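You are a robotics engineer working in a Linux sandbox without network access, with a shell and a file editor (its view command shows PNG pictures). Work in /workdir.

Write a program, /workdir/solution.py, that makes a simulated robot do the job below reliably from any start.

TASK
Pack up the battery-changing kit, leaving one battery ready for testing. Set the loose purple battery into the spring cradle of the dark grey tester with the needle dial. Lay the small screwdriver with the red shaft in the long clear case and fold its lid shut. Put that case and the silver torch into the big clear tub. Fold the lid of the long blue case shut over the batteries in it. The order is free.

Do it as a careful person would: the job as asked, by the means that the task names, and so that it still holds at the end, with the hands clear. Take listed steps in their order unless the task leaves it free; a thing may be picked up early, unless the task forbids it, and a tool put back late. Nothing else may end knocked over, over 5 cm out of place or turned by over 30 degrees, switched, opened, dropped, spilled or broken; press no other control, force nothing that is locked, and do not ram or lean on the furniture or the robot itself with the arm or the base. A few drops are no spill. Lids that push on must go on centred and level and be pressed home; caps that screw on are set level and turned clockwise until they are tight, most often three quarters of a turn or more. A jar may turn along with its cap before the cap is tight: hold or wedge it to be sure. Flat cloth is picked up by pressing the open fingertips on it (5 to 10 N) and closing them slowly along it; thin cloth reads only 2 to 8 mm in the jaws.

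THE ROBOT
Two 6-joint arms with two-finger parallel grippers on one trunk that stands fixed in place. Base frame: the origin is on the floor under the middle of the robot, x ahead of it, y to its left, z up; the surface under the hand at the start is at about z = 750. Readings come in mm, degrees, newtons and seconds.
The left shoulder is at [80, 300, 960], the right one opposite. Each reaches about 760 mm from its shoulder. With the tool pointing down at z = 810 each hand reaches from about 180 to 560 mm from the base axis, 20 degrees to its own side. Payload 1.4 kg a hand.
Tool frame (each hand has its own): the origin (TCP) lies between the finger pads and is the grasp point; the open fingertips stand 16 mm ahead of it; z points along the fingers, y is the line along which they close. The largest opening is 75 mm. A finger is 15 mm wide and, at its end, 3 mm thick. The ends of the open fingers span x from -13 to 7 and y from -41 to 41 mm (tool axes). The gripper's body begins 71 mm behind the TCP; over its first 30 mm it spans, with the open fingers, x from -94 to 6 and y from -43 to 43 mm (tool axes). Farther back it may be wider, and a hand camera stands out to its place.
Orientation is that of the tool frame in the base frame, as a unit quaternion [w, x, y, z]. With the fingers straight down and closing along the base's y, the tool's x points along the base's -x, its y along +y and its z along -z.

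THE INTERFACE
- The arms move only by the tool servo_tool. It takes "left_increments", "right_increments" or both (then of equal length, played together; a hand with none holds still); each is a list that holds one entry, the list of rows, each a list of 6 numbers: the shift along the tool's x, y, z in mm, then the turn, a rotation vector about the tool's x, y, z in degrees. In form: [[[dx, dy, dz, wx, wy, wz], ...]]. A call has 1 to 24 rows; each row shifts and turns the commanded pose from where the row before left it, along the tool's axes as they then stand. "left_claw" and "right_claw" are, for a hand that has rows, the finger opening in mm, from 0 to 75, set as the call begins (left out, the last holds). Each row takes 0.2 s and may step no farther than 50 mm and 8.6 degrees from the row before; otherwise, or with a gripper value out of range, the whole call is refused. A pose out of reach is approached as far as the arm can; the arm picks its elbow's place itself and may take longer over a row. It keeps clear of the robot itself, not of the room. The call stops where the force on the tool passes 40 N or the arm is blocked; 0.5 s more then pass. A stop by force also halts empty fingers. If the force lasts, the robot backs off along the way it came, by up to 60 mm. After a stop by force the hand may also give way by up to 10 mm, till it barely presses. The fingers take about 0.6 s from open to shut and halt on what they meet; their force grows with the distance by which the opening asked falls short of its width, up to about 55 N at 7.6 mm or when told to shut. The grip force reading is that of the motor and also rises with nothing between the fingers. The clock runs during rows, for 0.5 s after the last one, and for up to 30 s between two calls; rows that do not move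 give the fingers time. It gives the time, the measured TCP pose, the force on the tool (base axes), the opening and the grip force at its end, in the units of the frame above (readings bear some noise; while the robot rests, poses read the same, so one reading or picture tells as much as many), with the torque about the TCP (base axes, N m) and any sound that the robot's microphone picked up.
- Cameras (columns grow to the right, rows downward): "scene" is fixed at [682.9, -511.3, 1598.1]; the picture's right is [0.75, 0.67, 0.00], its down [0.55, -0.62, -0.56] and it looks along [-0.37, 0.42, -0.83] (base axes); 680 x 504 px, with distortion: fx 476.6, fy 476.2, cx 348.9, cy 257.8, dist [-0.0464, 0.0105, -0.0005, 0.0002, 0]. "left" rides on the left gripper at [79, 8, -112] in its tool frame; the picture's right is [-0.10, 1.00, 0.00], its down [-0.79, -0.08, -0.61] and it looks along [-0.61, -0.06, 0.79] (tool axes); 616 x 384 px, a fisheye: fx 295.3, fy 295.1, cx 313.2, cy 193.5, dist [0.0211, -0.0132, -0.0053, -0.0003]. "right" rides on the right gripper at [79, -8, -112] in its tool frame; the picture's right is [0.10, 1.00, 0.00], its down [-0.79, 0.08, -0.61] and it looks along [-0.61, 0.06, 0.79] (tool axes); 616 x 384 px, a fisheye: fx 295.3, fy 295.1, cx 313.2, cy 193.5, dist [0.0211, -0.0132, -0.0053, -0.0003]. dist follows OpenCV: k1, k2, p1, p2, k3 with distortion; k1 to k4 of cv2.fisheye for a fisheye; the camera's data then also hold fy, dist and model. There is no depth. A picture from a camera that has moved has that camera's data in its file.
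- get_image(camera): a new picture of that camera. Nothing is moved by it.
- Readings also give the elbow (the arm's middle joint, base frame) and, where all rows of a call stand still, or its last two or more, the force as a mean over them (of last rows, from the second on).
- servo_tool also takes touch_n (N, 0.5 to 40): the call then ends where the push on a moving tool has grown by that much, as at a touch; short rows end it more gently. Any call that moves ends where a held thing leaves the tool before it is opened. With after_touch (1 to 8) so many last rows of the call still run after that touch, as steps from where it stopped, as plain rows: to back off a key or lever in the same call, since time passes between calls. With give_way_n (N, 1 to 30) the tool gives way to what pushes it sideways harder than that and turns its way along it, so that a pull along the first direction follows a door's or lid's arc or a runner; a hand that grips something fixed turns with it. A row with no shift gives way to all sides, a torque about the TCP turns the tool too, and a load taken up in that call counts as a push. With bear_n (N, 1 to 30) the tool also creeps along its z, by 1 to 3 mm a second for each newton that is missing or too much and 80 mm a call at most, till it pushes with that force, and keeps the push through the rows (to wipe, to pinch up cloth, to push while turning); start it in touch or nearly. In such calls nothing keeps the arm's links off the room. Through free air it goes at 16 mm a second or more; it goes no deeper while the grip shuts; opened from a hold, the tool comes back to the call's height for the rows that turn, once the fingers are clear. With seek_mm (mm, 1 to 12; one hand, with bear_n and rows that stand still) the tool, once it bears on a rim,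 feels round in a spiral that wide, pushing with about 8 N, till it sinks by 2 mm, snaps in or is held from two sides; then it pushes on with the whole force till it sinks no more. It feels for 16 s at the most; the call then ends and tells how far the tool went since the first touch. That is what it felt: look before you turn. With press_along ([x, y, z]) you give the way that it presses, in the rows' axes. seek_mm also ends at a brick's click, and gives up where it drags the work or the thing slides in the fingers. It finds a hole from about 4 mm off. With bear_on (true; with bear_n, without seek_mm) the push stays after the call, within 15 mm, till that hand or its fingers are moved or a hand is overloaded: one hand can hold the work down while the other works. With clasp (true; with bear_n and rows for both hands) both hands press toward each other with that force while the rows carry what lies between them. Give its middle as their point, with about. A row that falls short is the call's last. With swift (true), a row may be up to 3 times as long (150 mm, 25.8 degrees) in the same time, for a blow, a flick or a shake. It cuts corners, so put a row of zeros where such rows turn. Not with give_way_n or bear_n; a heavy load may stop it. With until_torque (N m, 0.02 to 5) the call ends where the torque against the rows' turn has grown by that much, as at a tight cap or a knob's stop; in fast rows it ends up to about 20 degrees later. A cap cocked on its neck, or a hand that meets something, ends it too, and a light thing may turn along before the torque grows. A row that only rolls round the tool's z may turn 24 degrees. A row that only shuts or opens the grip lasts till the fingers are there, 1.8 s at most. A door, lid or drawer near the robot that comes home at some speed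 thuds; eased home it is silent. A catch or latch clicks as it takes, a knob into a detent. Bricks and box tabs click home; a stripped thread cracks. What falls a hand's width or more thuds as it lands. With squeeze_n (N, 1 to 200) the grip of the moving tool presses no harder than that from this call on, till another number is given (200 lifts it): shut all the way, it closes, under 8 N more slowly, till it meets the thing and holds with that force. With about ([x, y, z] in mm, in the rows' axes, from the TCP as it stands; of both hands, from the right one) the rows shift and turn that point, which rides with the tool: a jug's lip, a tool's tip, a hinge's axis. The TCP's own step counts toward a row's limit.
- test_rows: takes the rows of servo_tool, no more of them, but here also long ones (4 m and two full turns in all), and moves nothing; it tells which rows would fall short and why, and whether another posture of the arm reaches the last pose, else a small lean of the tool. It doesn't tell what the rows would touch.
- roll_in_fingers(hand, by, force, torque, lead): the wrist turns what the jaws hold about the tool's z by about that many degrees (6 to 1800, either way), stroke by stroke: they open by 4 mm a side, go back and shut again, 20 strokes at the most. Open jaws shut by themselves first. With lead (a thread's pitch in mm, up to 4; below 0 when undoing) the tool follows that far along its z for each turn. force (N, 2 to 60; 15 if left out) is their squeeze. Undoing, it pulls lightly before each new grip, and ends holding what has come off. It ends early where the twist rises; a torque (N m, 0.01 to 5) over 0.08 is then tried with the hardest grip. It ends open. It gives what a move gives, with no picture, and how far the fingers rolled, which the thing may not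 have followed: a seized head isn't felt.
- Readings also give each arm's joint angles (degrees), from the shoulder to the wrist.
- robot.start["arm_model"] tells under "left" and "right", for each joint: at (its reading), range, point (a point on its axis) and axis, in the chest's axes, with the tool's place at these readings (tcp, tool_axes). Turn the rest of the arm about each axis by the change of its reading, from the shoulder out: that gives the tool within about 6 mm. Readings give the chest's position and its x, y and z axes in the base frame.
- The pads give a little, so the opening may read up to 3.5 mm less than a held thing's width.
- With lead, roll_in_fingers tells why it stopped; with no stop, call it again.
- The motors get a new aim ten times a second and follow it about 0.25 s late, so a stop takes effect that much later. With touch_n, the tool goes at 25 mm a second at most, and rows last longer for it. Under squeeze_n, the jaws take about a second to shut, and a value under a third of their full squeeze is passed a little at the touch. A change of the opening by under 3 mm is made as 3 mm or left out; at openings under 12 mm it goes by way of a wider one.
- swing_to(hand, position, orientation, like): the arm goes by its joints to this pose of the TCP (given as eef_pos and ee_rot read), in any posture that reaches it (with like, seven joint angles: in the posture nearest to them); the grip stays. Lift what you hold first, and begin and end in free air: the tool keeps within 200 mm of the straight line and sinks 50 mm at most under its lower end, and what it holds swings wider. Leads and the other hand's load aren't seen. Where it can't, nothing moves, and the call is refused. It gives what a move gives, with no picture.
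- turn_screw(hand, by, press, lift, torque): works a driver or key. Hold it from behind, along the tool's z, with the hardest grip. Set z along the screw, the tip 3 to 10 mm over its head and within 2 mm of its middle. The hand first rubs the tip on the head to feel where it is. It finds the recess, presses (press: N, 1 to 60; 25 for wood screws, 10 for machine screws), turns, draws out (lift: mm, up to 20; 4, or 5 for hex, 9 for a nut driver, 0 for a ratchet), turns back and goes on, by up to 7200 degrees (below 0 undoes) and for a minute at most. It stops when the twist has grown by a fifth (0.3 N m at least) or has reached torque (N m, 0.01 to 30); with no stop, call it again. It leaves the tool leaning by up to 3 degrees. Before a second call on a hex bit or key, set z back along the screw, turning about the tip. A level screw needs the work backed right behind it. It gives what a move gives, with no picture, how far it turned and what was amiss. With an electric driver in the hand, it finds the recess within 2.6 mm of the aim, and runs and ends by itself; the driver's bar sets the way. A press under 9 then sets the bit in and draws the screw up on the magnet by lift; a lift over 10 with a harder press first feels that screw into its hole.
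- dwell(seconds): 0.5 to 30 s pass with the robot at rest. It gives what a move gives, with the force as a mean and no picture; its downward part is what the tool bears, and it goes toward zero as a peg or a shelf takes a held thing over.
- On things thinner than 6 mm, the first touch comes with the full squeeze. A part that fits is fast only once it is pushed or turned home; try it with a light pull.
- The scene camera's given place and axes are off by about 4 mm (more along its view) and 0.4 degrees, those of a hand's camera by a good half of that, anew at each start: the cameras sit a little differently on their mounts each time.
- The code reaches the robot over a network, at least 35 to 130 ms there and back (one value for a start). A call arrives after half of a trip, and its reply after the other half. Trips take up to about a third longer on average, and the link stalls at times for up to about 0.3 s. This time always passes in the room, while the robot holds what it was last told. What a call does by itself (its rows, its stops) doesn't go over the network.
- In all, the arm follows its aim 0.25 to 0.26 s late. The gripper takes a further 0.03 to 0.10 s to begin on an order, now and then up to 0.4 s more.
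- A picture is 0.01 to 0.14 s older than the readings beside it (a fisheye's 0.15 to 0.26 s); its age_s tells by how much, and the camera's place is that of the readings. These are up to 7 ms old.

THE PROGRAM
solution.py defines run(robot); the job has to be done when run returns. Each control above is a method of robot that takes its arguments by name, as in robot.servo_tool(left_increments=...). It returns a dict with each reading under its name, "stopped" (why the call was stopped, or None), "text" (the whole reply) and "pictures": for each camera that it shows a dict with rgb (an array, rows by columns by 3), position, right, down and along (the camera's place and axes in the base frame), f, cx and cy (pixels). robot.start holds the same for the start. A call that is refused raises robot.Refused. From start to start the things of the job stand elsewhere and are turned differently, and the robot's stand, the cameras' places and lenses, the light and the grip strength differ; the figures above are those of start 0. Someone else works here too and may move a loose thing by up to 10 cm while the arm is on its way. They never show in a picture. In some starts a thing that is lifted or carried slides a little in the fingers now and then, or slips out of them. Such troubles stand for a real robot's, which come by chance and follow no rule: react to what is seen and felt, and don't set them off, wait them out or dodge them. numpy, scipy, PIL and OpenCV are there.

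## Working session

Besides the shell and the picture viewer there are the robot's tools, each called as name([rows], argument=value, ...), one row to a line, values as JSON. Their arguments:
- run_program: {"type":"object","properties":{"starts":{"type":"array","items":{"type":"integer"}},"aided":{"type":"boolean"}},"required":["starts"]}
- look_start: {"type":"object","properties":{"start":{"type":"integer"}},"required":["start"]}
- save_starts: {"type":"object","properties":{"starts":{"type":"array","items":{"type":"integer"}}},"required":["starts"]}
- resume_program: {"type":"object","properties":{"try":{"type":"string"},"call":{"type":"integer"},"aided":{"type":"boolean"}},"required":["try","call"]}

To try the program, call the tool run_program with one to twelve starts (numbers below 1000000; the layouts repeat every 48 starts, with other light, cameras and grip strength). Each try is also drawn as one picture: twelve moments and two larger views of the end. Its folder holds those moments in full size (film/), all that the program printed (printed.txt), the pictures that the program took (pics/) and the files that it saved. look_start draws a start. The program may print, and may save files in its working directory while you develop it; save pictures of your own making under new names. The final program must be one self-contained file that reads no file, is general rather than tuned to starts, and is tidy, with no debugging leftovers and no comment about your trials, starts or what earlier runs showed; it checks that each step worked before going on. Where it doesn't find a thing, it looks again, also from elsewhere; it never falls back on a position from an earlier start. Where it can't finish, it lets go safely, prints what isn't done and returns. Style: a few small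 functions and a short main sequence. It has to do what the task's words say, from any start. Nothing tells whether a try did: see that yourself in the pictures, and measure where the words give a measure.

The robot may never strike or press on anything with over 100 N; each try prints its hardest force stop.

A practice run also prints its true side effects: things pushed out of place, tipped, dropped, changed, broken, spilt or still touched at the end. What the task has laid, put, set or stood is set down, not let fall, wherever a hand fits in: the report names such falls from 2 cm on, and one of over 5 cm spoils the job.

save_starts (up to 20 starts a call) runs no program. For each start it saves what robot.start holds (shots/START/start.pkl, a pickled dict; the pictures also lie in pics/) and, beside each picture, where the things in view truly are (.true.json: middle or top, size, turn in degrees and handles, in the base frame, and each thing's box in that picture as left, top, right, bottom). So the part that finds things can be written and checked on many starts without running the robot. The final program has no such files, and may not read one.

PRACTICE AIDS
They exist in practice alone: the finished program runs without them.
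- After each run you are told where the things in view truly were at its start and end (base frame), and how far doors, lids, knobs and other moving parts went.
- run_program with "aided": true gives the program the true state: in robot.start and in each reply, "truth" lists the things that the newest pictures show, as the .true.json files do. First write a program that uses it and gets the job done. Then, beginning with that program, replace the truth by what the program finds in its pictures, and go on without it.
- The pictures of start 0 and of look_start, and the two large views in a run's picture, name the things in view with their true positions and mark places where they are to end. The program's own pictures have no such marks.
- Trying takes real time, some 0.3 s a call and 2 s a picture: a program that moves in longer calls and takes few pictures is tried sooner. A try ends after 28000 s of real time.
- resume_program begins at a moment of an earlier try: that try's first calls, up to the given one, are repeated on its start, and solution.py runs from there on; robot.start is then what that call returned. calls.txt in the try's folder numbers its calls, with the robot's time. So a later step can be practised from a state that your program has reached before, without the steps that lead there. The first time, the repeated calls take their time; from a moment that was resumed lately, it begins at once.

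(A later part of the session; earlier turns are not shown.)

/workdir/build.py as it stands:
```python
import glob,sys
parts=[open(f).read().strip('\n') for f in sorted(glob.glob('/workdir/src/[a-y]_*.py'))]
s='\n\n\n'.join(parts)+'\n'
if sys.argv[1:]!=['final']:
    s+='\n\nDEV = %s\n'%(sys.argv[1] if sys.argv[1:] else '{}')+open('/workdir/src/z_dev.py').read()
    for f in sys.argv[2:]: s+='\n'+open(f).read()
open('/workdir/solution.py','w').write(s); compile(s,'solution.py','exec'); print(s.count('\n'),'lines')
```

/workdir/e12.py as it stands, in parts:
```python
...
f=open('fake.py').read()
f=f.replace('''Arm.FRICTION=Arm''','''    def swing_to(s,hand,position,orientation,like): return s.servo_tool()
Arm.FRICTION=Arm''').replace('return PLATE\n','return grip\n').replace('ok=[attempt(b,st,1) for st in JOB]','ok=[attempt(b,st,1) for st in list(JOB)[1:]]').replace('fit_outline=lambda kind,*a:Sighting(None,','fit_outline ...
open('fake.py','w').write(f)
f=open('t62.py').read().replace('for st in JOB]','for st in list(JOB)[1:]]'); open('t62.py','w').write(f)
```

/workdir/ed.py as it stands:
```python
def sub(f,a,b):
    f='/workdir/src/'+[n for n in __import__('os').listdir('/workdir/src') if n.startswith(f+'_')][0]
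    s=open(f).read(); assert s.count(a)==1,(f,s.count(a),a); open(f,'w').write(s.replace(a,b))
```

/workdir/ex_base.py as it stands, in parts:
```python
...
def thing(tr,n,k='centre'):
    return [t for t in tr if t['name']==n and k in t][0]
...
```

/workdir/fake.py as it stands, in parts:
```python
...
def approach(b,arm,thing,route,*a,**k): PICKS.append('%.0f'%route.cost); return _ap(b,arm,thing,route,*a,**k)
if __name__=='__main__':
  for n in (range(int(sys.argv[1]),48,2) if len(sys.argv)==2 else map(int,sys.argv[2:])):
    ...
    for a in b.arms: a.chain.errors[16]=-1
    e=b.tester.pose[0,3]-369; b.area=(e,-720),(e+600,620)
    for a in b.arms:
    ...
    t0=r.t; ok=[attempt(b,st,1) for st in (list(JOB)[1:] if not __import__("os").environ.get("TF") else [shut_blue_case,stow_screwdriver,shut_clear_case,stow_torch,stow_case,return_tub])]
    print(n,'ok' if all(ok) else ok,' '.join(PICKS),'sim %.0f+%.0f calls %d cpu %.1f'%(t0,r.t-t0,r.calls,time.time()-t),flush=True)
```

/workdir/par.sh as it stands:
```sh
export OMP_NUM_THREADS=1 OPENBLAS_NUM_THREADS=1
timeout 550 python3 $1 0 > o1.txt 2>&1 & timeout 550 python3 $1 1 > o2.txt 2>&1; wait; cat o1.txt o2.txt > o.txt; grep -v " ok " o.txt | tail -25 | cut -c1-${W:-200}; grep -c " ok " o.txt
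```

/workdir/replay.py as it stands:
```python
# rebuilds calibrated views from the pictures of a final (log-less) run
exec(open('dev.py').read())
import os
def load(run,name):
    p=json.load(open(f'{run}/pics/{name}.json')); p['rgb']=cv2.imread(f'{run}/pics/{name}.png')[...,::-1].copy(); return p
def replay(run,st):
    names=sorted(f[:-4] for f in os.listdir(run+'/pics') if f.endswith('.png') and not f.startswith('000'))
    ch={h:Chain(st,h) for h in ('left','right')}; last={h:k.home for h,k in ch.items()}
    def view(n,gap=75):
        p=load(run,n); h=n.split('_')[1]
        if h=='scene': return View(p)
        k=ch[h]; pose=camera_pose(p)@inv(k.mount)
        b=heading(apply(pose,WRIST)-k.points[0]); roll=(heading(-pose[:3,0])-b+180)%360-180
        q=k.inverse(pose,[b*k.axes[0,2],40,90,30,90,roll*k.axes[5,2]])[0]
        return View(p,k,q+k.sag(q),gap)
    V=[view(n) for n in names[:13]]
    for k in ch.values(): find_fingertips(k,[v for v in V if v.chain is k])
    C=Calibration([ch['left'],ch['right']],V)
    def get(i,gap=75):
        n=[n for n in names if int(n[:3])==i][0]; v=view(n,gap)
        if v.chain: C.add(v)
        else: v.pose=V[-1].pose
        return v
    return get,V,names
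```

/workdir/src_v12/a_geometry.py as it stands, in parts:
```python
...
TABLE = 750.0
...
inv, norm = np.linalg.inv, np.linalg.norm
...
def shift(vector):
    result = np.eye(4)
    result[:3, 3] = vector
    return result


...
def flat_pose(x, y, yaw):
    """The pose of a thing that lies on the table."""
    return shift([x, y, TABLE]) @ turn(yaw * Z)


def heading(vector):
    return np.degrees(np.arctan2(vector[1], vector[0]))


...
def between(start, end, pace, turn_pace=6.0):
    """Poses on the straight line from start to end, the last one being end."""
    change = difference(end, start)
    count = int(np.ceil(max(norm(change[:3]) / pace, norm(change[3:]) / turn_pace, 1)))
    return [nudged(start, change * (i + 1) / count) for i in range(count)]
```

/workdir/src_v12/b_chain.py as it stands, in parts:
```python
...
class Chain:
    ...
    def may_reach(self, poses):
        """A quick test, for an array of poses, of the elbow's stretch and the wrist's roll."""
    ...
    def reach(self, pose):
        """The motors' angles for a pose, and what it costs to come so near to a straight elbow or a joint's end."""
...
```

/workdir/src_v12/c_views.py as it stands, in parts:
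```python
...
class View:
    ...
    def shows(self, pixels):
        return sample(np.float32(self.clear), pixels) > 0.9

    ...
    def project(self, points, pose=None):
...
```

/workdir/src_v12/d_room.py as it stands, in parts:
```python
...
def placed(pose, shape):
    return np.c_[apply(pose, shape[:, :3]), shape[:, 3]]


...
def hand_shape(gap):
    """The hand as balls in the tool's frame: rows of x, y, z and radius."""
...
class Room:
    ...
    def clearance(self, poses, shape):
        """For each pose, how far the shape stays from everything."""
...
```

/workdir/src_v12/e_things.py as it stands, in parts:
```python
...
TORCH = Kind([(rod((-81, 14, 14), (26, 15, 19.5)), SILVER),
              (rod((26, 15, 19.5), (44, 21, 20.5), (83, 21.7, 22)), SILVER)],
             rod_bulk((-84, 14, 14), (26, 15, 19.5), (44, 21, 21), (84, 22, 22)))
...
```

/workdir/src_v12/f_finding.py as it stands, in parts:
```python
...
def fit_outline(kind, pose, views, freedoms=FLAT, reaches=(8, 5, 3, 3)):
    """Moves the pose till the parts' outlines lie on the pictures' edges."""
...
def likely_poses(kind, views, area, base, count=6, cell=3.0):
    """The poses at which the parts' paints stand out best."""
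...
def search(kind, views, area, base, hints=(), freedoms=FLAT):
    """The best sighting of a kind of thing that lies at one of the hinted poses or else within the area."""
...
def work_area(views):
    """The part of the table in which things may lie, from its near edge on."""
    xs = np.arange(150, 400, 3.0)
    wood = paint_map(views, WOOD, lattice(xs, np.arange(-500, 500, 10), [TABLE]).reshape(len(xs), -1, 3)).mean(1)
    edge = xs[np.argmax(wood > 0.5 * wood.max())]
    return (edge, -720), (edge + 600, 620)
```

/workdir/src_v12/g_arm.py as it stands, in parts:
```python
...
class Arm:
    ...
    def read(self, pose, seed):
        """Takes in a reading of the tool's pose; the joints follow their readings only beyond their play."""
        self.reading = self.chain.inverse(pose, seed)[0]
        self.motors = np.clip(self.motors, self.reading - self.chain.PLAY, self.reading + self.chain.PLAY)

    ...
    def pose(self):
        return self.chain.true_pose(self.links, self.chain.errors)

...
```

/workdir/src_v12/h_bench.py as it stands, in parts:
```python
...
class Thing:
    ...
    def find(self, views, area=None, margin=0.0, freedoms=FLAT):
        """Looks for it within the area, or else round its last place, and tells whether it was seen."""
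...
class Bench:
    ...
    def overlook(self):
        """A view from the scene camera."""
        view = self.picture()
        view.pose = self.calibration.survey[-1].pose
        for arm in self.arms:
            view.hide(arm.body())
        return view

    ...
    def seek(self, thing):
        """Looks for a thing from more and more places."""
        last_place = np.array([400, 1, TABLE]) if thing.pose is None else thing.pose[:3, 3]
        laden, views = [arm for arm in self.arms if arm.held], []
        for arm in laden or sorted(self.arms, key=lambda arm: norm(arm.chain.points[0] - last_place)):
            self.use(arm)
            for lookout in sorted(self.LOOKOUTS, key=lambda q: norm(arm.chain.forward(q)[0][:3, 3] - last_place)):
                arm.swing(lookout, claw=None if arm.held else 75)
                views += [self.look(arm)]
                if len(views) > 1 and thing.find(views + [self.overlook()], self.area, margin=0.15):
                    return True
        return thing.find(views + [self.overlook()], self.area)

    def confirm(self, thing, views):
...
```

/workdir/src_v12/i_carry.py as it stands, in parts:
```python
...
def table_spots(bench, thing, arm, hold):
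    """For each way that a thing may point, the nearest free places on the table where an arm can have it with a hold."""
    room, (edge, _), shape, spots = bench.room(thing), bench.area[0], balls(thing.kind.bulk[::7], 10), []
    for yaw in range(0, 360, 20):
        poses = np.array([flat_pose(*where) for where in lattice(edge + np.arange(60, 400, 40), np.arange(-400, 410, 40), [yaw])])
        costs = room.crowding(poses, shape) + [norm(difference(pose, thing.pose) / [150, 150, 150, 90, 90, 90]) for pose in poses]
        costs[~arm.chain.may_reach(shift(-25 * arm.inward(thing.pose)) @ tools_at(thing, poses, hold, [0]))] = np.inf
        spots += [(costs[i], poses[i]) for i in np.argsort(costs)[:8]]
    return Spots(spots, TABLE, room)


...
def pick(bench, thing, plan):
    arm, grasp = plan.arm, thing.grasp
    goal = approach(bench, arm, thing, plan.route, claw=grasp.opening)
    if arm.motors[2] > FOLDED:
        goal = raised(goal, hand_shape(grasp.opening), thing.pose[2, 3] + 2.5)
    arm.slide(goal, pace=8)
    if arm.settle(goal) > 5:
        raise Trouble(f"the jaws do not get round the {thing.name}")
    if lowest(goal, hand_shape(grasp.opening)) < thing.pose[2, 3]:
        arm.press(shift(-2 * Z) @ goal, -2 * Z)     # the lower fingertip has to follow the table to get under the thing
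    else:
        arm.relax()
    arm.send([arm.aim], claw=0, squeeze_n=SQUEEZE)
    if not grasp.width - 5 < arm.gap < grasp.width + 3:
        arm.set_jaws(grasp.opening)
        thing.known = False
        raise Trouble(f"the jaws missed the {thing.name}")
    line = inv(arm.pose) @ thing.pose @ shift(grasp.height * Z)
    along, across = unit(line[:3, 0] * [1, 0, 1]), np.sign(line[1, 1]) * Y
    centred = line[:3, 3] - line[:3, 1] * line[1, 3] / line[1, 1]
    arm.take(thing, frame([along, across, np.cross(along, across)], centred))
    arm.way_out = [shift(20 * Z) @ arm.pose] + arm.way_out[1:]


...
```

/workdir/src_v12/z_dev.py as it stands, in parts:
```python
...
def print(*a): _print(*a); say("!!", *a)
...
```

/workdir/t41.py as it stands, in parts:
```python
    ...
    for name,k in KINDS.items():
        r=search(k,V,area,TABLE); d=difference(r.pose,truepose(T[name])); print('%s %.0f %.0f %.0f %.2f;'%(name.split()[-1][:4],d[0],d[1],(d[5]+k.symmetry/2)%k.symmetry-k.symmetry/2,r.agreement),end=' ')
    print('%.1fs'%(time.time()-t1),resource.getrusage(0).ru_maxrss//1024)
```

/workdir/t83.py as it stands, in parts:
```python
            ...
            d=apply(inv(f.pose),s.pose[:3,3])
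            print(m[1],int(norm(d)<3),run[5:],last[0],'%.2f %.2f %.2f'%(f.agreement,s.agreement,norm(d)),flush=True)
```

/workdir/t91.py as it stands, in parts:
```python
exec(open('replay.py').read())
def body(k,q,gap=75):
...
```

```bash
cd /workdir && cat > t95.py <<'EOF'
exec(open('ed.py').read())
sub('i','''    arm.way_out = [shift(20 * Z) @ arm.pose] + arm.way_out[1:]
''','''    arm.way_out = way_up(bench, arm)


def way_up(bench, arm):
    """The way up with a load; where the table beside it is free, it slants away from the table's edge."""
    start, top = shift(20 * Z) @ arm.pose, arm.way_out[-1]
    room, shape = bench.room(arm.held), np.vstack([hand_shape(int(arm.gap)), arm.load])
    for x in np.arange(bench.area[0][0] + 75 - placed(top, arm.load)[:, 0].min(), 5, -12):
        end = shift(x * X) @ top
        way = [*between(shift(-4 * Z + x * X) @ start, end, 9), *between(start, end, 9)[2:]]
        if room.clearance(way, shape).min() > 12 and arm.chain.reach(end)[1] < 3:
            return [start, end]
    return [start, top]
''')
EOF
python3 t95.py; grep -n "def reach" -A16 src/b_chain.py; grep -n "def between" -A8 src/a_geometry.py
cat > t94.py <<'EOF'
src=open('fake.py').read().replace("if __name__=='__main__':","""
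EDGE=[0]; MARG=[]
_wu=way_up
def way_up(b,arm):
    r=_wu(b,arm); a,c=(placed(p,arm.load)[:,0].min()-EDGE[0] for p in (arm.way_out[-1],r[-1]))
    if a<70: MARG.append('%s %.0f>%.0f'%(arm.held.name[:5],a,c))
    return r
if __name__=='__main__':""").replace("b.area=(e,-720)","EDGE[0]=e; MARG.clear(); b.area=(e,-720)").replace("' '.join(PICKS),","' '.join(MARG),")
exec(src)
EOF
bash par.sh t94.py; sort -n o.txt | sed -E 's/ sim.*//; s/ ok//' | paste - - 
```

```text
106:    def reach(self, pose):
107-        """The motors' angles for a pose, and what it costs to come so near to a straight elbow or a joint's end."""
108-        if not self.may_reach(pose[None])[0]:
109-            return None, np.inf
110-        motors, miss = self.motors_for(pose)
111-        spare = np.minimum(motors - self.limits[:, 0], self.limits[:, 1] - motors).min()
112-        if miss > 0.2 or spare < 3 or motors[2] < 33:
113-            return None, np.inf
114-        return motors, (max(0, 44 - motors[2]) ** 2 + max(0, 8 - spare) ** 2) / 2
89:def between(start, end, pace, turn_pace=6.0):
90-    """Poses on the straight line from start to end, the last one being end."""
91-    change = difference(end, start)
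92-    count = int(np.ceil(max(norm(change[:3]) / pace, norm(change[3:]) / turn_pace, 1)))
93-    return [nudged(start, change * (i + 1) / count) for i in range(count)]
94-
95-
48
0 screw 61>75 clear 34>34 torch -0>-0	1 screw 40>51 torch 36>36
2 screw 56>75 clear -28>-21 torch 6>75	3 screw 4>63 clear -5>27 torch 27>63
4 clear -17>-9	5 screw 31>51 torch 11>27
6 screw 13>51 clear 49>49 torch 31>75	7 screw 43>75 torch -7>51
8 screw 48>75 torch 5>5	9 screw 23>39 torch 15>75
10 clear 40>75 clear -76>-45 torch -10>-10	11 screw 62>75 clear 42>51 torch 9>75
12 screw 18>39 torch 23>39	13 
14 screw 30>51 clear 54>54 torch 31>75	15 torch 8>75
16 screw -3>15 torch 26>26	17 screw 52>75 clear 32>32 torch 9>15
18 screw 60>75 torch 14>63	19 screw 3>15 torch 26>26
20 screw 27>39 clear -74>-45 torch 20>75	21 torch 19>19
22 screw 48>48 torch 49>49	23 screw 38>75 clear -53>-53 torch 30>39
24 screw 23>75 torch 14>63	25 screw 69>75 clear 15>15 torch 27>39
26 screw 22>75 clear -64>-33 torch -4>63	27 screw 5>5 torch 23>39
28 screw 14>39 clear -64>-33 torch 10>27	29 screw 8>39 torch 26>26
30 screw 29>75 clear -0>39 torch -13>27	31 screw 6>75 clear -8>15 torch 33>75
32 screw 16>39 clear 20>27 torch 3>63	33 screw 31>51 clear -74>-45 torch 15>63
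34 screw 36>63 torch 21>27	35 screw 37>75 clear 7>15 torch 8>15
36 screw 10>75 clear -8>15 torch 36>36	37 screw 10>75 clear 42>51 torch 29>75
38 screw 55>63 clear -28>-21 torch 16>39	39 screw 31>75 clear 61>75 torch 33>75
40 screw 41>51 clear -41>-33 torch 33>39	41 clear 15>27 torch 11>11
42 screw -32>75 clear 54>75 torch -1>75	43 clear 52>75 torch 33>39
44 screw 22>75 clear -6>15 torch 21>75	45 screw -10>3 clear -59>-21 torch 15>51
46 screw 30>75 clear 36>63	47 screw 24>75 clear 54>54 torch 22>39
```

```bash
cd /workdir && cp o.txt o_before.txt && cat > t95.py <<'EOF'
exec(open('ed.py').read())
sub('i','''        costs[~arm.chain.may_reach(''','''        costs += np.maximum(0, edge + 30 - (poses[:, 0, :3] @ shape[:, :3].T).min(1) - poses[:, 0, 3]) / 25
        costs[~arm.chain.may_reach(''')
EOF
python3 t95.py; sed -i "s/\"' '.join(MARG),\"/\"' '.join(m for m in MARG if m[0]=='c'),'|',' '.join(PICKS[PICKS.index([p for p in PICKS if p.startswith('clear')][0]):]),\"/" t94.py; bash par.sh t94.py; sort -n o.txt | grep "clear:.*clear:" | sed -E 's/ calls.*//; s/ ok//'
```

```text
48
0 clear 34>34 | clear:l 0 0 clear:r 0 2 torch:r 0 1 sim 36+217
2 clear -28>-21 | clear:l 0 0 clear:r 0 8 torch:r 0 4 sim 36+223
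3 clear 30>51 | clear:l 0 0 clear:r 0 5 torch:r 0 1 sim 36+213
4 clear 21>27 | clear:l 0 0 clear:r 0 5 torch:r 0 6 sim 36+235
6 clear 49>49 | clear:l 0 0 clear:r 0 2 torch:r 0 1 sim 37+222
10 clear 40>75 clear -10>15 | clear:l 0 0 clear:r 0 4 torch:r 4 2 sim 36+220
11 clear 42>51 | clear:l 0 0 clear:r 0 2 torch:r 0 1 sim 36+206
14 clear 54>54 | clear:l 0 0 clear:r 0 2 torch:r 0 1 sim 36+208
15  | clear:l 0 0 clear:r 0 2 torch:r 1 1 sim 36+188
17 clear 32>32 | clear:l 0 0 clear:r 0 3 torch:r 0 1 sim 36+193
20 clear -64>-45 | clear:l 0 0 clear:r 0 10 torch:r 0 13 sim 36+223
23 clear -53>-53 | clear:l 0 0 clear:r 0 8 torch:r 1 5 sim 36+215
25 clear 15>15 | clear:l 0 0 clear:r 0 2 torch:r 1 1 sim 36+210
26 clear 31>39 | clear:l 0 0 clear:r 0 5 torch:r 0 1 sim 37+227
28 clear -7>15 | clear:l 0 0 clear:r 0 2 torch:r 0 1 sim 37+202
30 clear 31>63 | clear:l 0 0 clear:r 0 4 torch:r 0 1 sim 36+220
31 clear 31>75 | clear:l 0 0 clear:r 0 8 torch:r 0 5 sim 38+219
32 clear 20>27 | clear:l 0 0 clear:r 0 4 torch:r 0 3 sim 36+202
33 clear 58>58 clear 28>28 | clear:l 1 0 clear:r 0 3 torch:r 0 1 sim 36+216
35 clear 36>36 | clear:l 0 0 clear:r 0 2 torch:r 1 3 sim 37+220
36 clear 31>31 | clear:l 0 0 clear:r 0 2 torch:r 2 4 sim 36+205
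37 clear 42>51 | clear:l 0 0 clear:r 0 3 torch:r 0 3 sim 37+202
38 clear 14>39 | clear:l 0 0 clear:r 0 4 torch:r 0 3 sim 36+203
40 clear -10>3 | clear:l 0 1 clear:r 0 4 torch:r 1 3 sim 36+220
41 clear 15>27 | clear:l 0 0 clear:r 0 2 torch:r 2 1 sim 37+228
42 clear 54>75 | clear:l 1 0 clear:r 0 3 torch:r 0 5 sim 36+197
44 clear 31>51 | clear:l 0 0 clear:r 0 3 torch:r 0 1 sim 37+188
45 clear 31>31 | clear:l 0 0 clear:r 0 2 torch:r 0 1 sim 36+229
46 clear 36>63 | clear:l 0 0 clear:r 0 8 torch:r 0 4 sim 36+213
47 clear 54>54 | clear:l 0 0 clear:r 0 4 torch:r 1 3 sim 37+228
```

```bash
cd /workdir && python3 - <<'EOF'
import cv2,os,numpy as np
r='runs/060_start193/pics/'
N=sorted(f for f in os.listdir(r) if f.endswith('scene.png'))
print([n[:3] for n in N])
EOF
awk '$1>=225' runs/060_start193/calls.txt | awk '{printf "%s:%s:%s ", $1,int($2),substr($4,1,2)}'
```

```text
['000', '033', '038', '050', '056', '060', '078', '081', '097', '111', '115', '120', '130', '133', '161', '165', '187', '191', '208', '212', '216', '226', '229', '239', '244', '261', '264', '267', '270', '274', '277', '280', '283', '286', '287', '293', '296', '299', '302', '306', '309', '312', '315', '318', '319', '323', '328', '340', '353', '357', '373', '377', '381', '396', '399']
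225:306:se 226:308:se 227:309:se 228:313:se 229:313:se 230:314:sw 231:320:se 232:324:se 233:324:ge 234:327:se 235:327:ge 236:328:ge 237:331:se 238:331:ge 239:331:ge 240:335:se 241:335:ge 242:335:ge 243:340:se 244:340:ge 245:340:ge 246:346:se 247:351:se 248:351:ge 249:351:ge 250:355:se 251:355:ge 252:355:ge 253:359:se 254:359:ge 255:359:ge 256:362:se 257:362:ge 258:363:ge 259:367:se 260:368:ge 261:368:ge 262:369:ge 263:375:se 264:379:se 265:379:ge 266:382:se 267:382:ge 268:383:ge 269:386:se 270:386:ge 271:386:ge 272:389:se 273:389:ge 274:390:ge 275:394:se 276:394:ge 277:395:ge 278:400:se 279:405:se 280:406:ge 281:406:ge 282:409:se 283:410:ge 284:410:ge 285:413:se 286:413:ge 287:414:ge 288:417:se 289:417:ge 290:417:ge 291:422:se 292:422:ge 293:422:ge 294:423:ge 295:435:se 296:436:sw 297:436:ge 298:436:ge 299:437:se 300:439:se 301:441:se 302:441:ge 303:441:ge 304:443:se 305:444:se 306:445:se 307:446:se 308:446:se 309:448:se 310:449:se 311:451:se 312:454:se 313:455:sw 314:455:ge 315:455:ge 316:457:se 317:459:se 318:460:se 319:461:se 320:462:se 321:463:se 322:465:se 323:465:ge 324:471:se 325:472:se 326:473:sw 327:473:ge 328:473:ge 329:475:se 330:477:se 331:477:ge 332:478:ge 333:479:se 334:479:se 335:480:se 336:481:se 337:482:se 338:483:se 339:484:se 340:486:se 341:489:se 342:490:se 343:491:sw 344:495:se 345:495:ge 346:498:se 347:498:ge 348:499:ge 349:504:se 350:504:sw 351:505:ge 352:505:ge 353:507:se 354:509:se 355:509:ge 356:509:ge 357:511:se 358:511:se 359:512:se 360:514:se 361:514:se 362:515:se 363:516:se 364:517:se 365:518:se 366:519:se 367:521:se 368:525:se 369:526:sw 370:526:ge 371:526:ge 372:528:se 373:528:ge 374:529:ge 375:530:se 376:531:se 377:532:se 378:533:se 379:534:se 380:535:se 381:537:se 382:537:ge 383:543:se 
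```

```bash
cd /workdir && python3 - <<'EOF'
import cv2,os,numpy as np
r='runs/060_start193/pics/'
N=sorted(f for f in os.listdir(r) if f.endswith('.png') and 'scene' not in f and int(f[:3])>=238)
print([n[:5] for n in N])
pick=[n for n in N if int(n[:3]) in (243,260,263,322,339,352,356,372,376,380,395,398)]+N[-1:]
ims=[]
for n in pick[:12]:
    im=cv2.resize(np.uint8(np.clip(cv2.imread(r+n)*1.5,0,255)),(400,250)); cv2.putText(im,n[:5],(5,20),0,0.7,(0,255,255),2); ims.append(im)
while len(ims)%3: ims.append(0*ims[0])
cv2.imwrite('v/s193.png',np.vstack([np.hstack(ims[i:i+3]) for i in range(0,len(ims),3)]))
EOF
```

```text
['238_l', '243_l', '258_r', '260_r', '263_r', '266_r', '269_r', '273_l', '276_l', '279_l', '282_l', '285_l', '290_r', '292_r', '295_r', '298_r', '301_r', '305_l', '308_l', '311_l', '314_l', '317_l', '322_l', '327_l', '339_l', '348_l', '352_l', '356_l', '370_l', '372_l', '376_l', '380_l', '395_l', '398_l', '407_l']
```

View /workdir/v/s193.png

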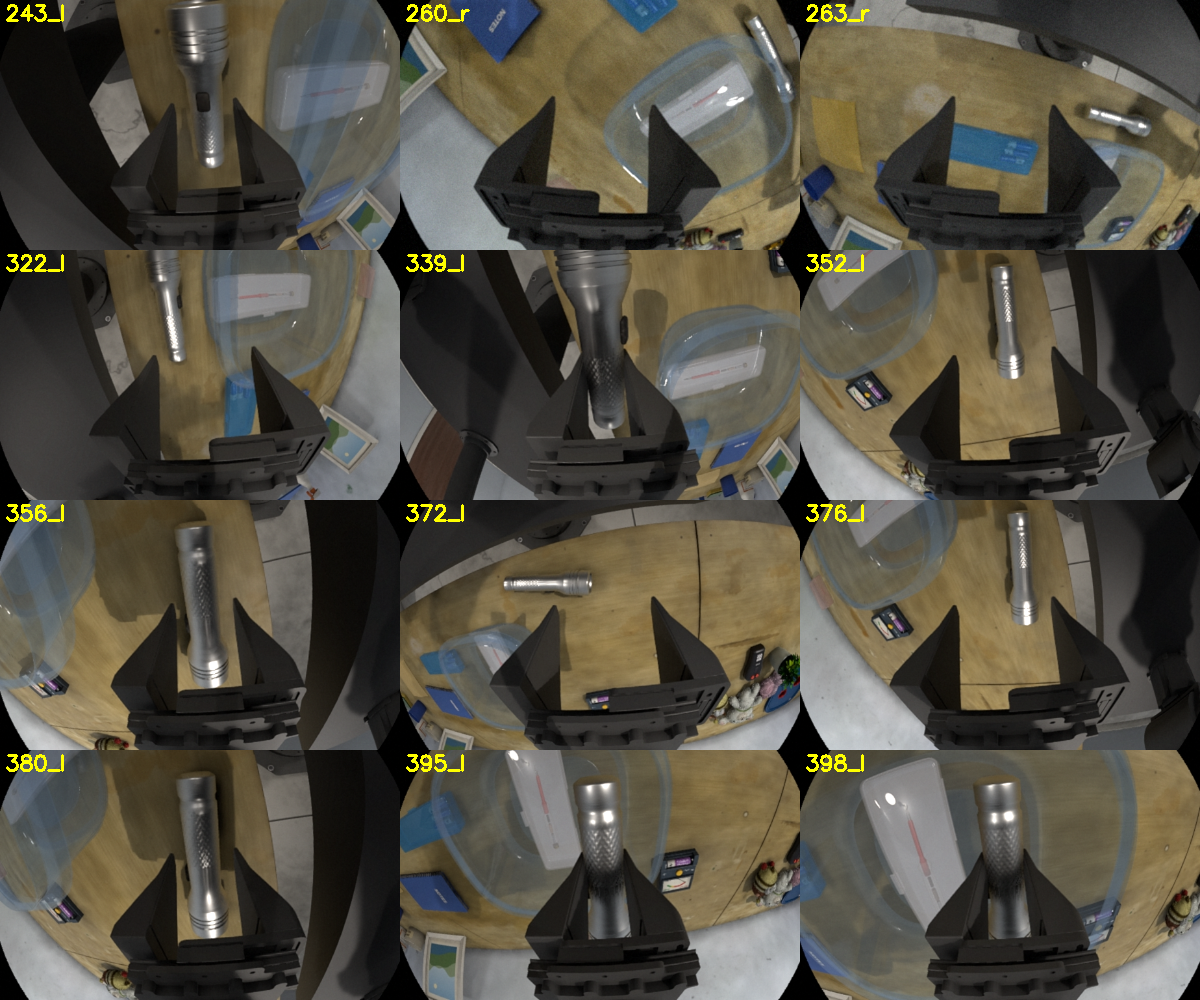

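save_starts(starts=[193])

```text
shots/193: start.pkl, pics/000_scene.true.json, pics/000_right.true.json, pics/000_left.true.json
```

```bash
cd /workdir && cat > t96.py <<'EOF'
exec(open('replay.py').read())
run='runs/060_start193'; st=pickle.load(open('shots/193/start.pkl','rb'))
get,V,names=replay(run,st); area=work_area(V)
ids=[258,260,263,266,269,273,276,279,282,285]; W=[get(i) for i in ids]; S=get(287)
pickle.dump((W,S,area),open('v193.pkl','wb'))
hint=flat_pose(250,-3,90)
for n in range(2,11):
    views=W[:n]+[S]
    s=search(TORCH,views,area,TABLE,[hint]); print(n,s.pose[:3,3],'%.0f %.2f'%(heading(s.pose[:3,0]),s.agreement),[ (p[:2,3].round().tolist(),round(heading(p[:3,0]))) for p in likely_poses(TORCH,views,area,TABLE)])
best=max((fit_outline(TORCH,flat_pose(x,y,a),W[1:3]+W[5:7]) for x in (240,250,260,270) for y in (-20,0,20) for a in (75,85,95,105)),key=lambda s:s.agreement)
print(best.pose[:3,3],heading(best.pose[:3,0]),best.agreement)
for i,v in zip(ids+[287],W+[S]): print(i,v.shows(v.project(best.pose[:3,3])),'%.0f'%norm(v.pose[:3,3]-best.pose[:3,3]),'%.2f %.2f'%fit_outline(TORCH,best.pose,[v],reaches=(3,))[1:])
EOF
sleep 20; python3 t96.py; grep -n "TORCH\b" -B8 -A6 src/e_things.py | head -60; grep -n "Paint(" src/e_things.py
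```

```text
2 [254.88 -18.15 750.  ] 93 0.42 [([255.0, -21.0], 96), ([255.0, -15.0], -84), ([255.0, -39.0], 90), ([252.0, -3.0], 90), ([255.0, 3.0], -84), ([255.0, -33.0], -84)]
3 [255.38 -22.22 750.  ] 92 0.50 [([255.0, -15.0], 90), ([255.0, -33.0], 96), ([255.0, -6.0], -84), ([255.0, 3.0], 96), ([255.0, -24.0], -84), ([252.0, 12.0], -90)]
4 [255.38 -22.22 750.  ] 92 0.50 [([255.0, -15.0], 96), ([255.0, -33.0], 96), ([255.0, -6.0], -84), ([255.0, 3.0], 96), ([255.0, -24.0], -84), ([252.0, 12.0], -90)]
5 [255.13 -20.43 750.  ] 92 0.49 [([252.0, -15.0], 90), ([255.0, -3.0], -84), ([252.0, -33.0], 90), ([252.0, 3.0], 96), ([255.0, -21.0], -84), ([252.0, 15.0], -84)]
6 [255.36 -16.54 750.  ] 92 0.51 [([255.0, -18.0], 96), ([255.0, -12.0], -84), ([255.0, 0.0], 96), ([255.0, -36.0], 90), ([255.0, 6.0], -84), ([255.0, -30.0], -84)]
7 [255.39 -21.56 750.  ] 92 0.53 [([255.0, -18.0], 96), ([255.0, -12.0], -84), ([255.0, -36.0], 90), ([255.0, 0.0], 96), ([255.0, 6.0], -84), ([255.0, -30.0], -84)]
8 [255.39 -21.56 750.  ] 92 0.53 [([255.0, -18.0], 96), ([255.0, -12.0], -84), ([255.0, -36.0], 90), ([255.0, 0.0], 96), ([255.0, 6.0], -84), ([255.0, -30.0], -84)]
9 [255.39 -21.56 750.  ] 92 0.53 [([255.0, -18.0], 96), ([255.0, -12.0], -84), ([255.0, -36.0], 90), ([255.0, 0.0], 96), ([255.0, 6.0], -84), ([255.0, -30.0], -84)]
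10 [255.39 -21.56 750.  ] 92 0.53 [([255.0, -18.0], 96), ([255.0, -36.0], 90), ([252.0, -12.0], -90), ([255.0, 0.0], 96), ([255.0, 6.0], -84), ([252.0, -30.0], -90)]
[255.68 -21.41 750.  ] 92.63377208596944 0.5930232558139535
258 True 349 0.52 0.52
260 True 383 0.51 0.51
263 True 448 0.72 0.72
266 True 476 0.23 0.47
269 True 504 0.54 0.54
273 True 361 0.66 0.66
276 True 387 0.35 0.45
279 True 467 0.75 0.75
282 False 499 0.00 0.00
285 True 532 0.65 0.65
287 True 1157 0.70 0.70
75-               rod_bulk((-24, 7, 7), (24, 7, 7)), sleeved=True)
76-TESTER = Kind([(np.vstack([plate((-42.2, 36.4), (-13, 89.3), z, 2) for z in (0, 22.4)]), SLATE),
77-               (plate((-34.8, 29), (43, 81.7), 22.7), WHITE),
78-               (np.vstack([plate((-9.6, 3.6), (17.4, 30.6), z, 6.6) for z in (23, 27)]), YELLOW)],
79-              np.vstack([block((-43, 14, 0), (37, 90, 22.5)), block((-43, -14, 0), (-32, 14, 22.5)),
80-                         block((26, -14, 0), (37, 14, 24)), plate((-9.6, 3.6), (17.4, 30.6), 27, 6.6)]))
81-SCREWDRIVER = Kind([(rod((-64, 6, 6.5), (12, 6, 6.5)), CLEAR), (rod((13, 2.5, 6.5), (56, 2.3, 6.5)), RED)],
82-                   rod_bulk((-69, 6.5, 6.5), (12, 6.5, 6.5), (15, 3, 6.5), (69, 3, 6.5)))
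83:TORCH = Kind([(rod((-81, 14, 14), (26, 15, 19.5)), SILVER),
84-              (rod((26, 15, 19.5), (44, 21, 20.5), (83, 21.7, 22)), SILVER)],
85-             rod_bulk((-84, 14, 14), (26, 15, 19.5), (44, 21, 21), (84, 22, 22)))
86-TUB = Kind([(np.vstack([rounded_square(136.6, 90.5), rounded_square(136.2, 102.6), rounded_square(111.5, 7.4)]), BLUISH),
87-            (rounded_square(123.2, 102.7), PAST_BLUISH)],
88-           np.vstack([rounded_square(103 + 0.18 * z, z, 150) for z in range(8, 117, 6)] +
89-                     [rounded_square(half, z, 150) for half, z in ((136, 91), (136, 97), (136, 103), (130, 109), (128, 116))]),
3:class Paint(NamedTuple):
10:WOOD = Paint((-0.16, -0.4, -1.3), (0.16, 0.12, 0.6), ())
11:CLEAR = Paint((-0.13, 0.12, -0.6), (0.0, 0.4, 0.7), (-3, -1, 4, 0, 0, 0))
12:BLUISH = Paint((-0.35, 0.15, -0.7), (-0.08, 0.55, 0.5), (-3, 0, 3, 0, 0, 0))
14:TEAL = Paint((-0.7, 0.25, -0.8), (-0.22, 0.7, 0.3), (-2, 0, 2, 0, 0, 0))
15:SILVER = Paint((-0.2, 0.24, -0.8), (-0.04, 0.48, 2), (0, 0, 0, -1.5, 1.5, 0))
17:PURPLE = Paint((0.02, 0.45, -1.3), (0.5, 1.2, 0.4), (0, -1.5, 1.5, 0, 0, 0))
18:WHITE = Paint((-0.25, 0.2, -0.2), (0.05, 0.5, 2), (0.3, 0.4, 0.3, 0, 0, 0))
19:RED = Paint((0.25, -0.15, -1.6), (2, 0.5, 0.2), (2, -2, 0, 0, 0, 0))
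20:SLATE = Paint((-0.7, 0.3, -2.2), (-0.1, 1.0, -0.35), (-1, -0.5, 0.5, 0, 0, 0))
21:YELLOW = Paint((-0.1, -2, -0.8), (0.5, -0.3, 1), (1, 0.5, -1.5, 0, 0, 0))
```

```bash
cd /workdir && for f in runs/0[4-6]*/log.txt; do grep -m1 "search \['TORCH'\]" $f | sed -E 's/.*agree ([0-9.]+).*/\1/'; done | sort -n | tr '\n' ' '; echo; cat > t97.py <<'EOF'
exec(open('replay.py').read())
run='runs/060_start197'; st=pickle.load(open('shots/197/start.pkl','rb'))
get,V,names=replay(run,st); area=work_area(V)
later=[n for n in names if int(n[:3])>=233][:43]
hands=[int(n[:3]) for n in later if 'scene' not in n]; scene=[int(n[:3]) for n in later if 'scene' in n]
for k in (0,10):
  W=[get(i) for i in hands[k:k+10]]; S=get(scene[9+k])
  for n in (2,5,10):
    s=search(TORCH,W[:n]+[S],area,TABLE,[flat_pose(329,44,72)]); print(n,s.pose[:3,3],'%.0f %.2f'%(heading(s.pose[:3,0]),s.agreement))
EOF
ls shots | tr '\n' ' '
```

```text
0.36 0.53 0.55 0.56 0.56 0.56 0.57 0.58 0.58 0.58 0.59 0.59 0.60 0.61 0.63 0.63 0.63 0.63 0.65 0.66 0.66 0.67 0.67 0.68 0.68 0.69 0.69 0.69 0.69 0.70 0.70 0.70 0.71 0.71 0.71 0.72 0.72 0.72 0.72 0.72 0.72 0.73 0.73 0.73 0.73 0.73 0.73 0.73 0.74 0.74 0.74 0.74 0.75 0.76 0.76 0.76 0.76 0.76 0.76 0.77 0.77 0.77 0.77 0.78 0.78 0.78 0.78 0.78 0.78 0.79 0.80 0.81 0.82 0.82 0.82 0.83 
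0 1 10 11 12 13 14 15 16 17 18 19 193 2 20 21 22 23 24 25 26 27 28 29 3 30 31 32 33 34 35 36 37 38 39 4 40 41 42 43 44 45 46 47 48 49 5 50 51 52 53 54 55 56 57 58 59 6 7 8 9 
```

save_starts(starts=[197])

```text
shots/197: start.pkl, pics/000_scene.true.json, pics/000_right.true.json, pics/000_left.true.json
```

```bash
cd /workdir && python3 t97.py; cat t86.py | head -40
```

```text
2 [883.84 589.97 750.  ] 23 0.40
5 [599.11 174.14 750.  ] 3 0.18
10 [510.12  42.97 750.  ] 88 0.17
2 [882.4  590.16 750.  ] 24 0.44
5 [598.92 174.31 750.  ] 3 0.19
10 [509.77  41.88 750.  ] 86 0.17
# fuzz: one thing stands elsewhere (moved by 50..100 mm, close to a neighbour); can its steps still be planned?
exec(open("fake.py").read().split("if __name__")[0])
import os,traceback
_p=print; MSG=[]
def print(*a,**k): MSG.append(' '.join(map(str,a)))
WHO=os.environ.get('WHO','torch'); REP=int(os.environ.get('REP',2)); seed=int(os.environ.get('SEED',0))
def flatgap(b,th,pose):
    return min((cKDTree(t.points()[:,:2]).query(apply(pose,th.kind.bulk)[:,:2])[0].min() if not inside(t,apply(pose,th.kind.bulk)) and not inside2(th,pose,t) else -1,t.name) for t in b.things if t is not th)
def hull(P): return cv2.convexHull(np.float32(P[:,:2]))
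def inside(t,P): return cv2.intersectConvexConvex(hull(t.points()),hull(P))[0]>0
def inside2(*a): return False
def one(n,rng):
    global PICKS
    r=Fake(n); b=Bench(r); T=truth(n); PICKS=[]; MSG.clear(); t=time.time()
    for th,nm in zip(b.things,('small screwdriver','torch','doubtful battery','clear case','blue case','tester cradle','clear plastic tub')): th.pose=truepose(T[nm]); th.known=True
    for a in b.arms: a.chain.errors[16]=-1; a.swing(b.PARKED)
    e=b.tester.pose[0,3]-369; b.area=(e,-720),(e+600,620)
    steps=list(JOB)[1:]
    first={'torch':stow_torch,'tub':stow_case,'clear case':stow_screwdriver,'battery':load_battery,'tester':load_battery,'screwdriver':stow_screwdriver,'blue case':shut_blue_case}[WHO]
    last={'torch':return_tub,'tub':return_tub,'clear case':stow_case,'battery':load_battery,'tester':load_battery,'screwdriver':stow_screwdriver,'blue case':shut_blue_case}[WHO]
    if first is not shut_blue_case: b.blue_case.kind=BLUE_SHUT
    if first in (stow_torch,stow_case,load_battery): b.clear_case.kind=CLEAR_SHUT; b.things.remove(b.screwdriver)
    if first in (stow_torch,stow_case): b.battery.pose=in_cradle(b.tester,PLATE,SEAT,0)
    if first is stow_torch: attempt(b,stow_case,1)
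    th=next(t for t in b.things if t.name==WHO)
    keep=[t for t in b.things]; b.things=[t for t in b.things if t not in b.tub.contents]
    for _ in range(300):
        a=rng.uniform(0,6.3); mv=rng.uniform(50,100)*np.array([np.cos(a),np.sin(a),0]); new=shift(mv)@th.pose
        gap=flatgap(b,th,new)
        if gap[0]>0 and apply(new,th.kind.bulk)[:,0].min()>e+5: break
    else: return _p(n,' ok no move')
    b.things=keep; th.pose=new
    ok=[]
    for st in steps[steps.index(first):steps.index(last)+1]:
        if st is load_battery and WHO=='clear case': b.battery.pose=in_cradle(b.tester,PLATE,SEAT,0); continue
        ok.append(attempt(b,st,3))
    _p(n,'ok' if all(ok) else 'BAD %s'%list(dict.fromkeys(MSG)),'to',new[:2,3].round(),'gap %.0f %s'%gap,' '.join(PICKS),'cpu %.0f'%(time.time()-t),flush=True)
for n in (range(int(sys.argv[1]),48,2) if len(sys.argv)==2 else map(int,sys.argv[2:])):
    for k in range(REP): one(n,np.random.default_rng([n,k,seed]))
```

```bash
cd /workdir && for f in runs/0[4-6]*/log.txt; do grep -m1 "search \['TORCH'\]" $f | grep -q "agree 0.36" && echo $f && grep "search \['TORCH'\]" $f | head -5; done; cat > t95.py <<'EOF'
exec(open('ed.py').read())
sub('h','''        """Looks for a thing from more and more places."""''','''        """Looks for a thing from more and more places; after a vain search, a poorer sighting will do."""''')
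sub('h','''        return thing.find(views + [self.overlook()], self.area)
''','''        return thing.find(views + [self.overlook()], self.area, margin=-0.1 if thing.vain_searches else 0)
''')
EOF
python3 t95.py
```

```text
runs/052_start124/log.txt
   search ['TORCH'] (276.9 -97.0 750.0) yaw 102.3 agree 0.36 moved [-1.6  4.3 -0.5] 0.3s
   search ['TORCH'] (275.4 -100.5 750.0) yaw 104.5 agree 0.28 moved [-3.2  0.8  1.7] 0.3s
   search ['TORCH'] (276.7 -101.4 750.0) yaw 103.6 agree 0.36 moved [-1.8 -0.1  0.8] 0.3s
   search ['TORCH'] (273.7 -100.6 750.0) yaw 105.9 agree 0.28 moved [-4.8  0.7  3.1] 0.3s
   search ['TORCH'] (270.1 -96.6 750.0) yaw 106.3 agree 0.40 moved [-8.4  4.7  3.5] 0.3s
```

```bash
cd /workdir; grep -E "TORCH|^!!|^== [a-z_]* t" runs/052_start124/log.txt | cut -c1-150; echo; grep -h "search \['TORCH'\].*moved \[" runs/0[4-6]*/log.txt | sed -E 's/.*agree ([0-9.]+) moved \[ *([-0-9.]+) +([-0-9.]+).*/\1 \2 \3/' | awk '$2*$2+$3*$3<200 {print substr($1,1,3)}' | sort | uniq -c | tr '\n' ';'
```

```text
== exp_drag t 0 call 147
   search ['TORCH'] (276.9 -97.0 750.0) yaw 102.3 agree 0.36 moved [-1.6  4.3 -0.5] 0.3s
== stow_case t 241.6 call 168
   search ['TORCH'] (275.4 -100.5 750.0) yaw 104.5 agree 0.28 moved [-3.2  0.8  1.7] 0.3s
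   search ['TORCH'] (276.7 -101.4 750.0) yaw 103.6 agree 0.36 moved [-1.8 -0.1  0.8] 0.3s
   search ['TORCH'] (273.7 -100.6 750.0) yaw 105.9 agree 0.28 moved [-4.8  0.7  3.1] 0.3s
   search ['TORCH'] (270.1 -96.6 750.0) yaw 106.3 agree 0.40 moved [-8.4  4.7  3.5] 0.3s
== stow_torch t 318.5 call 222
!! stow_torch: neither hand can take the torch to its place
!! stow_torch: neither hand can take the torch to its place
== return_tub t 318.5 call 222
   search ['TORCH'] (279.3 -101.8 750.0) yaw 102.1 agree 0.33 moved [ 0.7 -0.5 -0.7] 0.3s

      1 0.0;     12 0.1;     13 0.2;     52 0.3;     96 0.4;     64 0.5;     44 0.6;     48 0.7;     10 0.8;
```

```bash
cd /workdir && cat runs/0{55,57,58,60}_*/printed.txt | sort | uniq -c | sort -rn; grep -l "not to be seen where" runs/0{55,57,58,60}_*/printed.txt; python3 build.py "dict(states=1)"
```

```text
      8 stow_torch: the tub is not where it was
      8 stow_torch: the torch is nowhere to be seen
      8 stow_case: the tub is not where it was
      7 stow_case: the clear case slipped out of the fingers
      6 stow_torch: the torch slipped out of the fingers
      3 stow_case: the clear case is not where it was
      2 stow_torch: the torch is not where it was
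      2 stow_case: the tub has been moved
      2 stow_case: the blue case has been moved
      2 Not done: put the torch into the tub
      1 stow_screwdriver: the tub has been moved
      1 stow_case: something is in the way of the right hand
      1 load_battery: the battery slipped out of the fingers
      1 load_battery: the battery is not to be seen where it was laid
      1 load_battery: the battery does not sit in the cradle
      1 Not done: put the clear case into the tub
runs/060_start196/printed.txt
2008 lines
```

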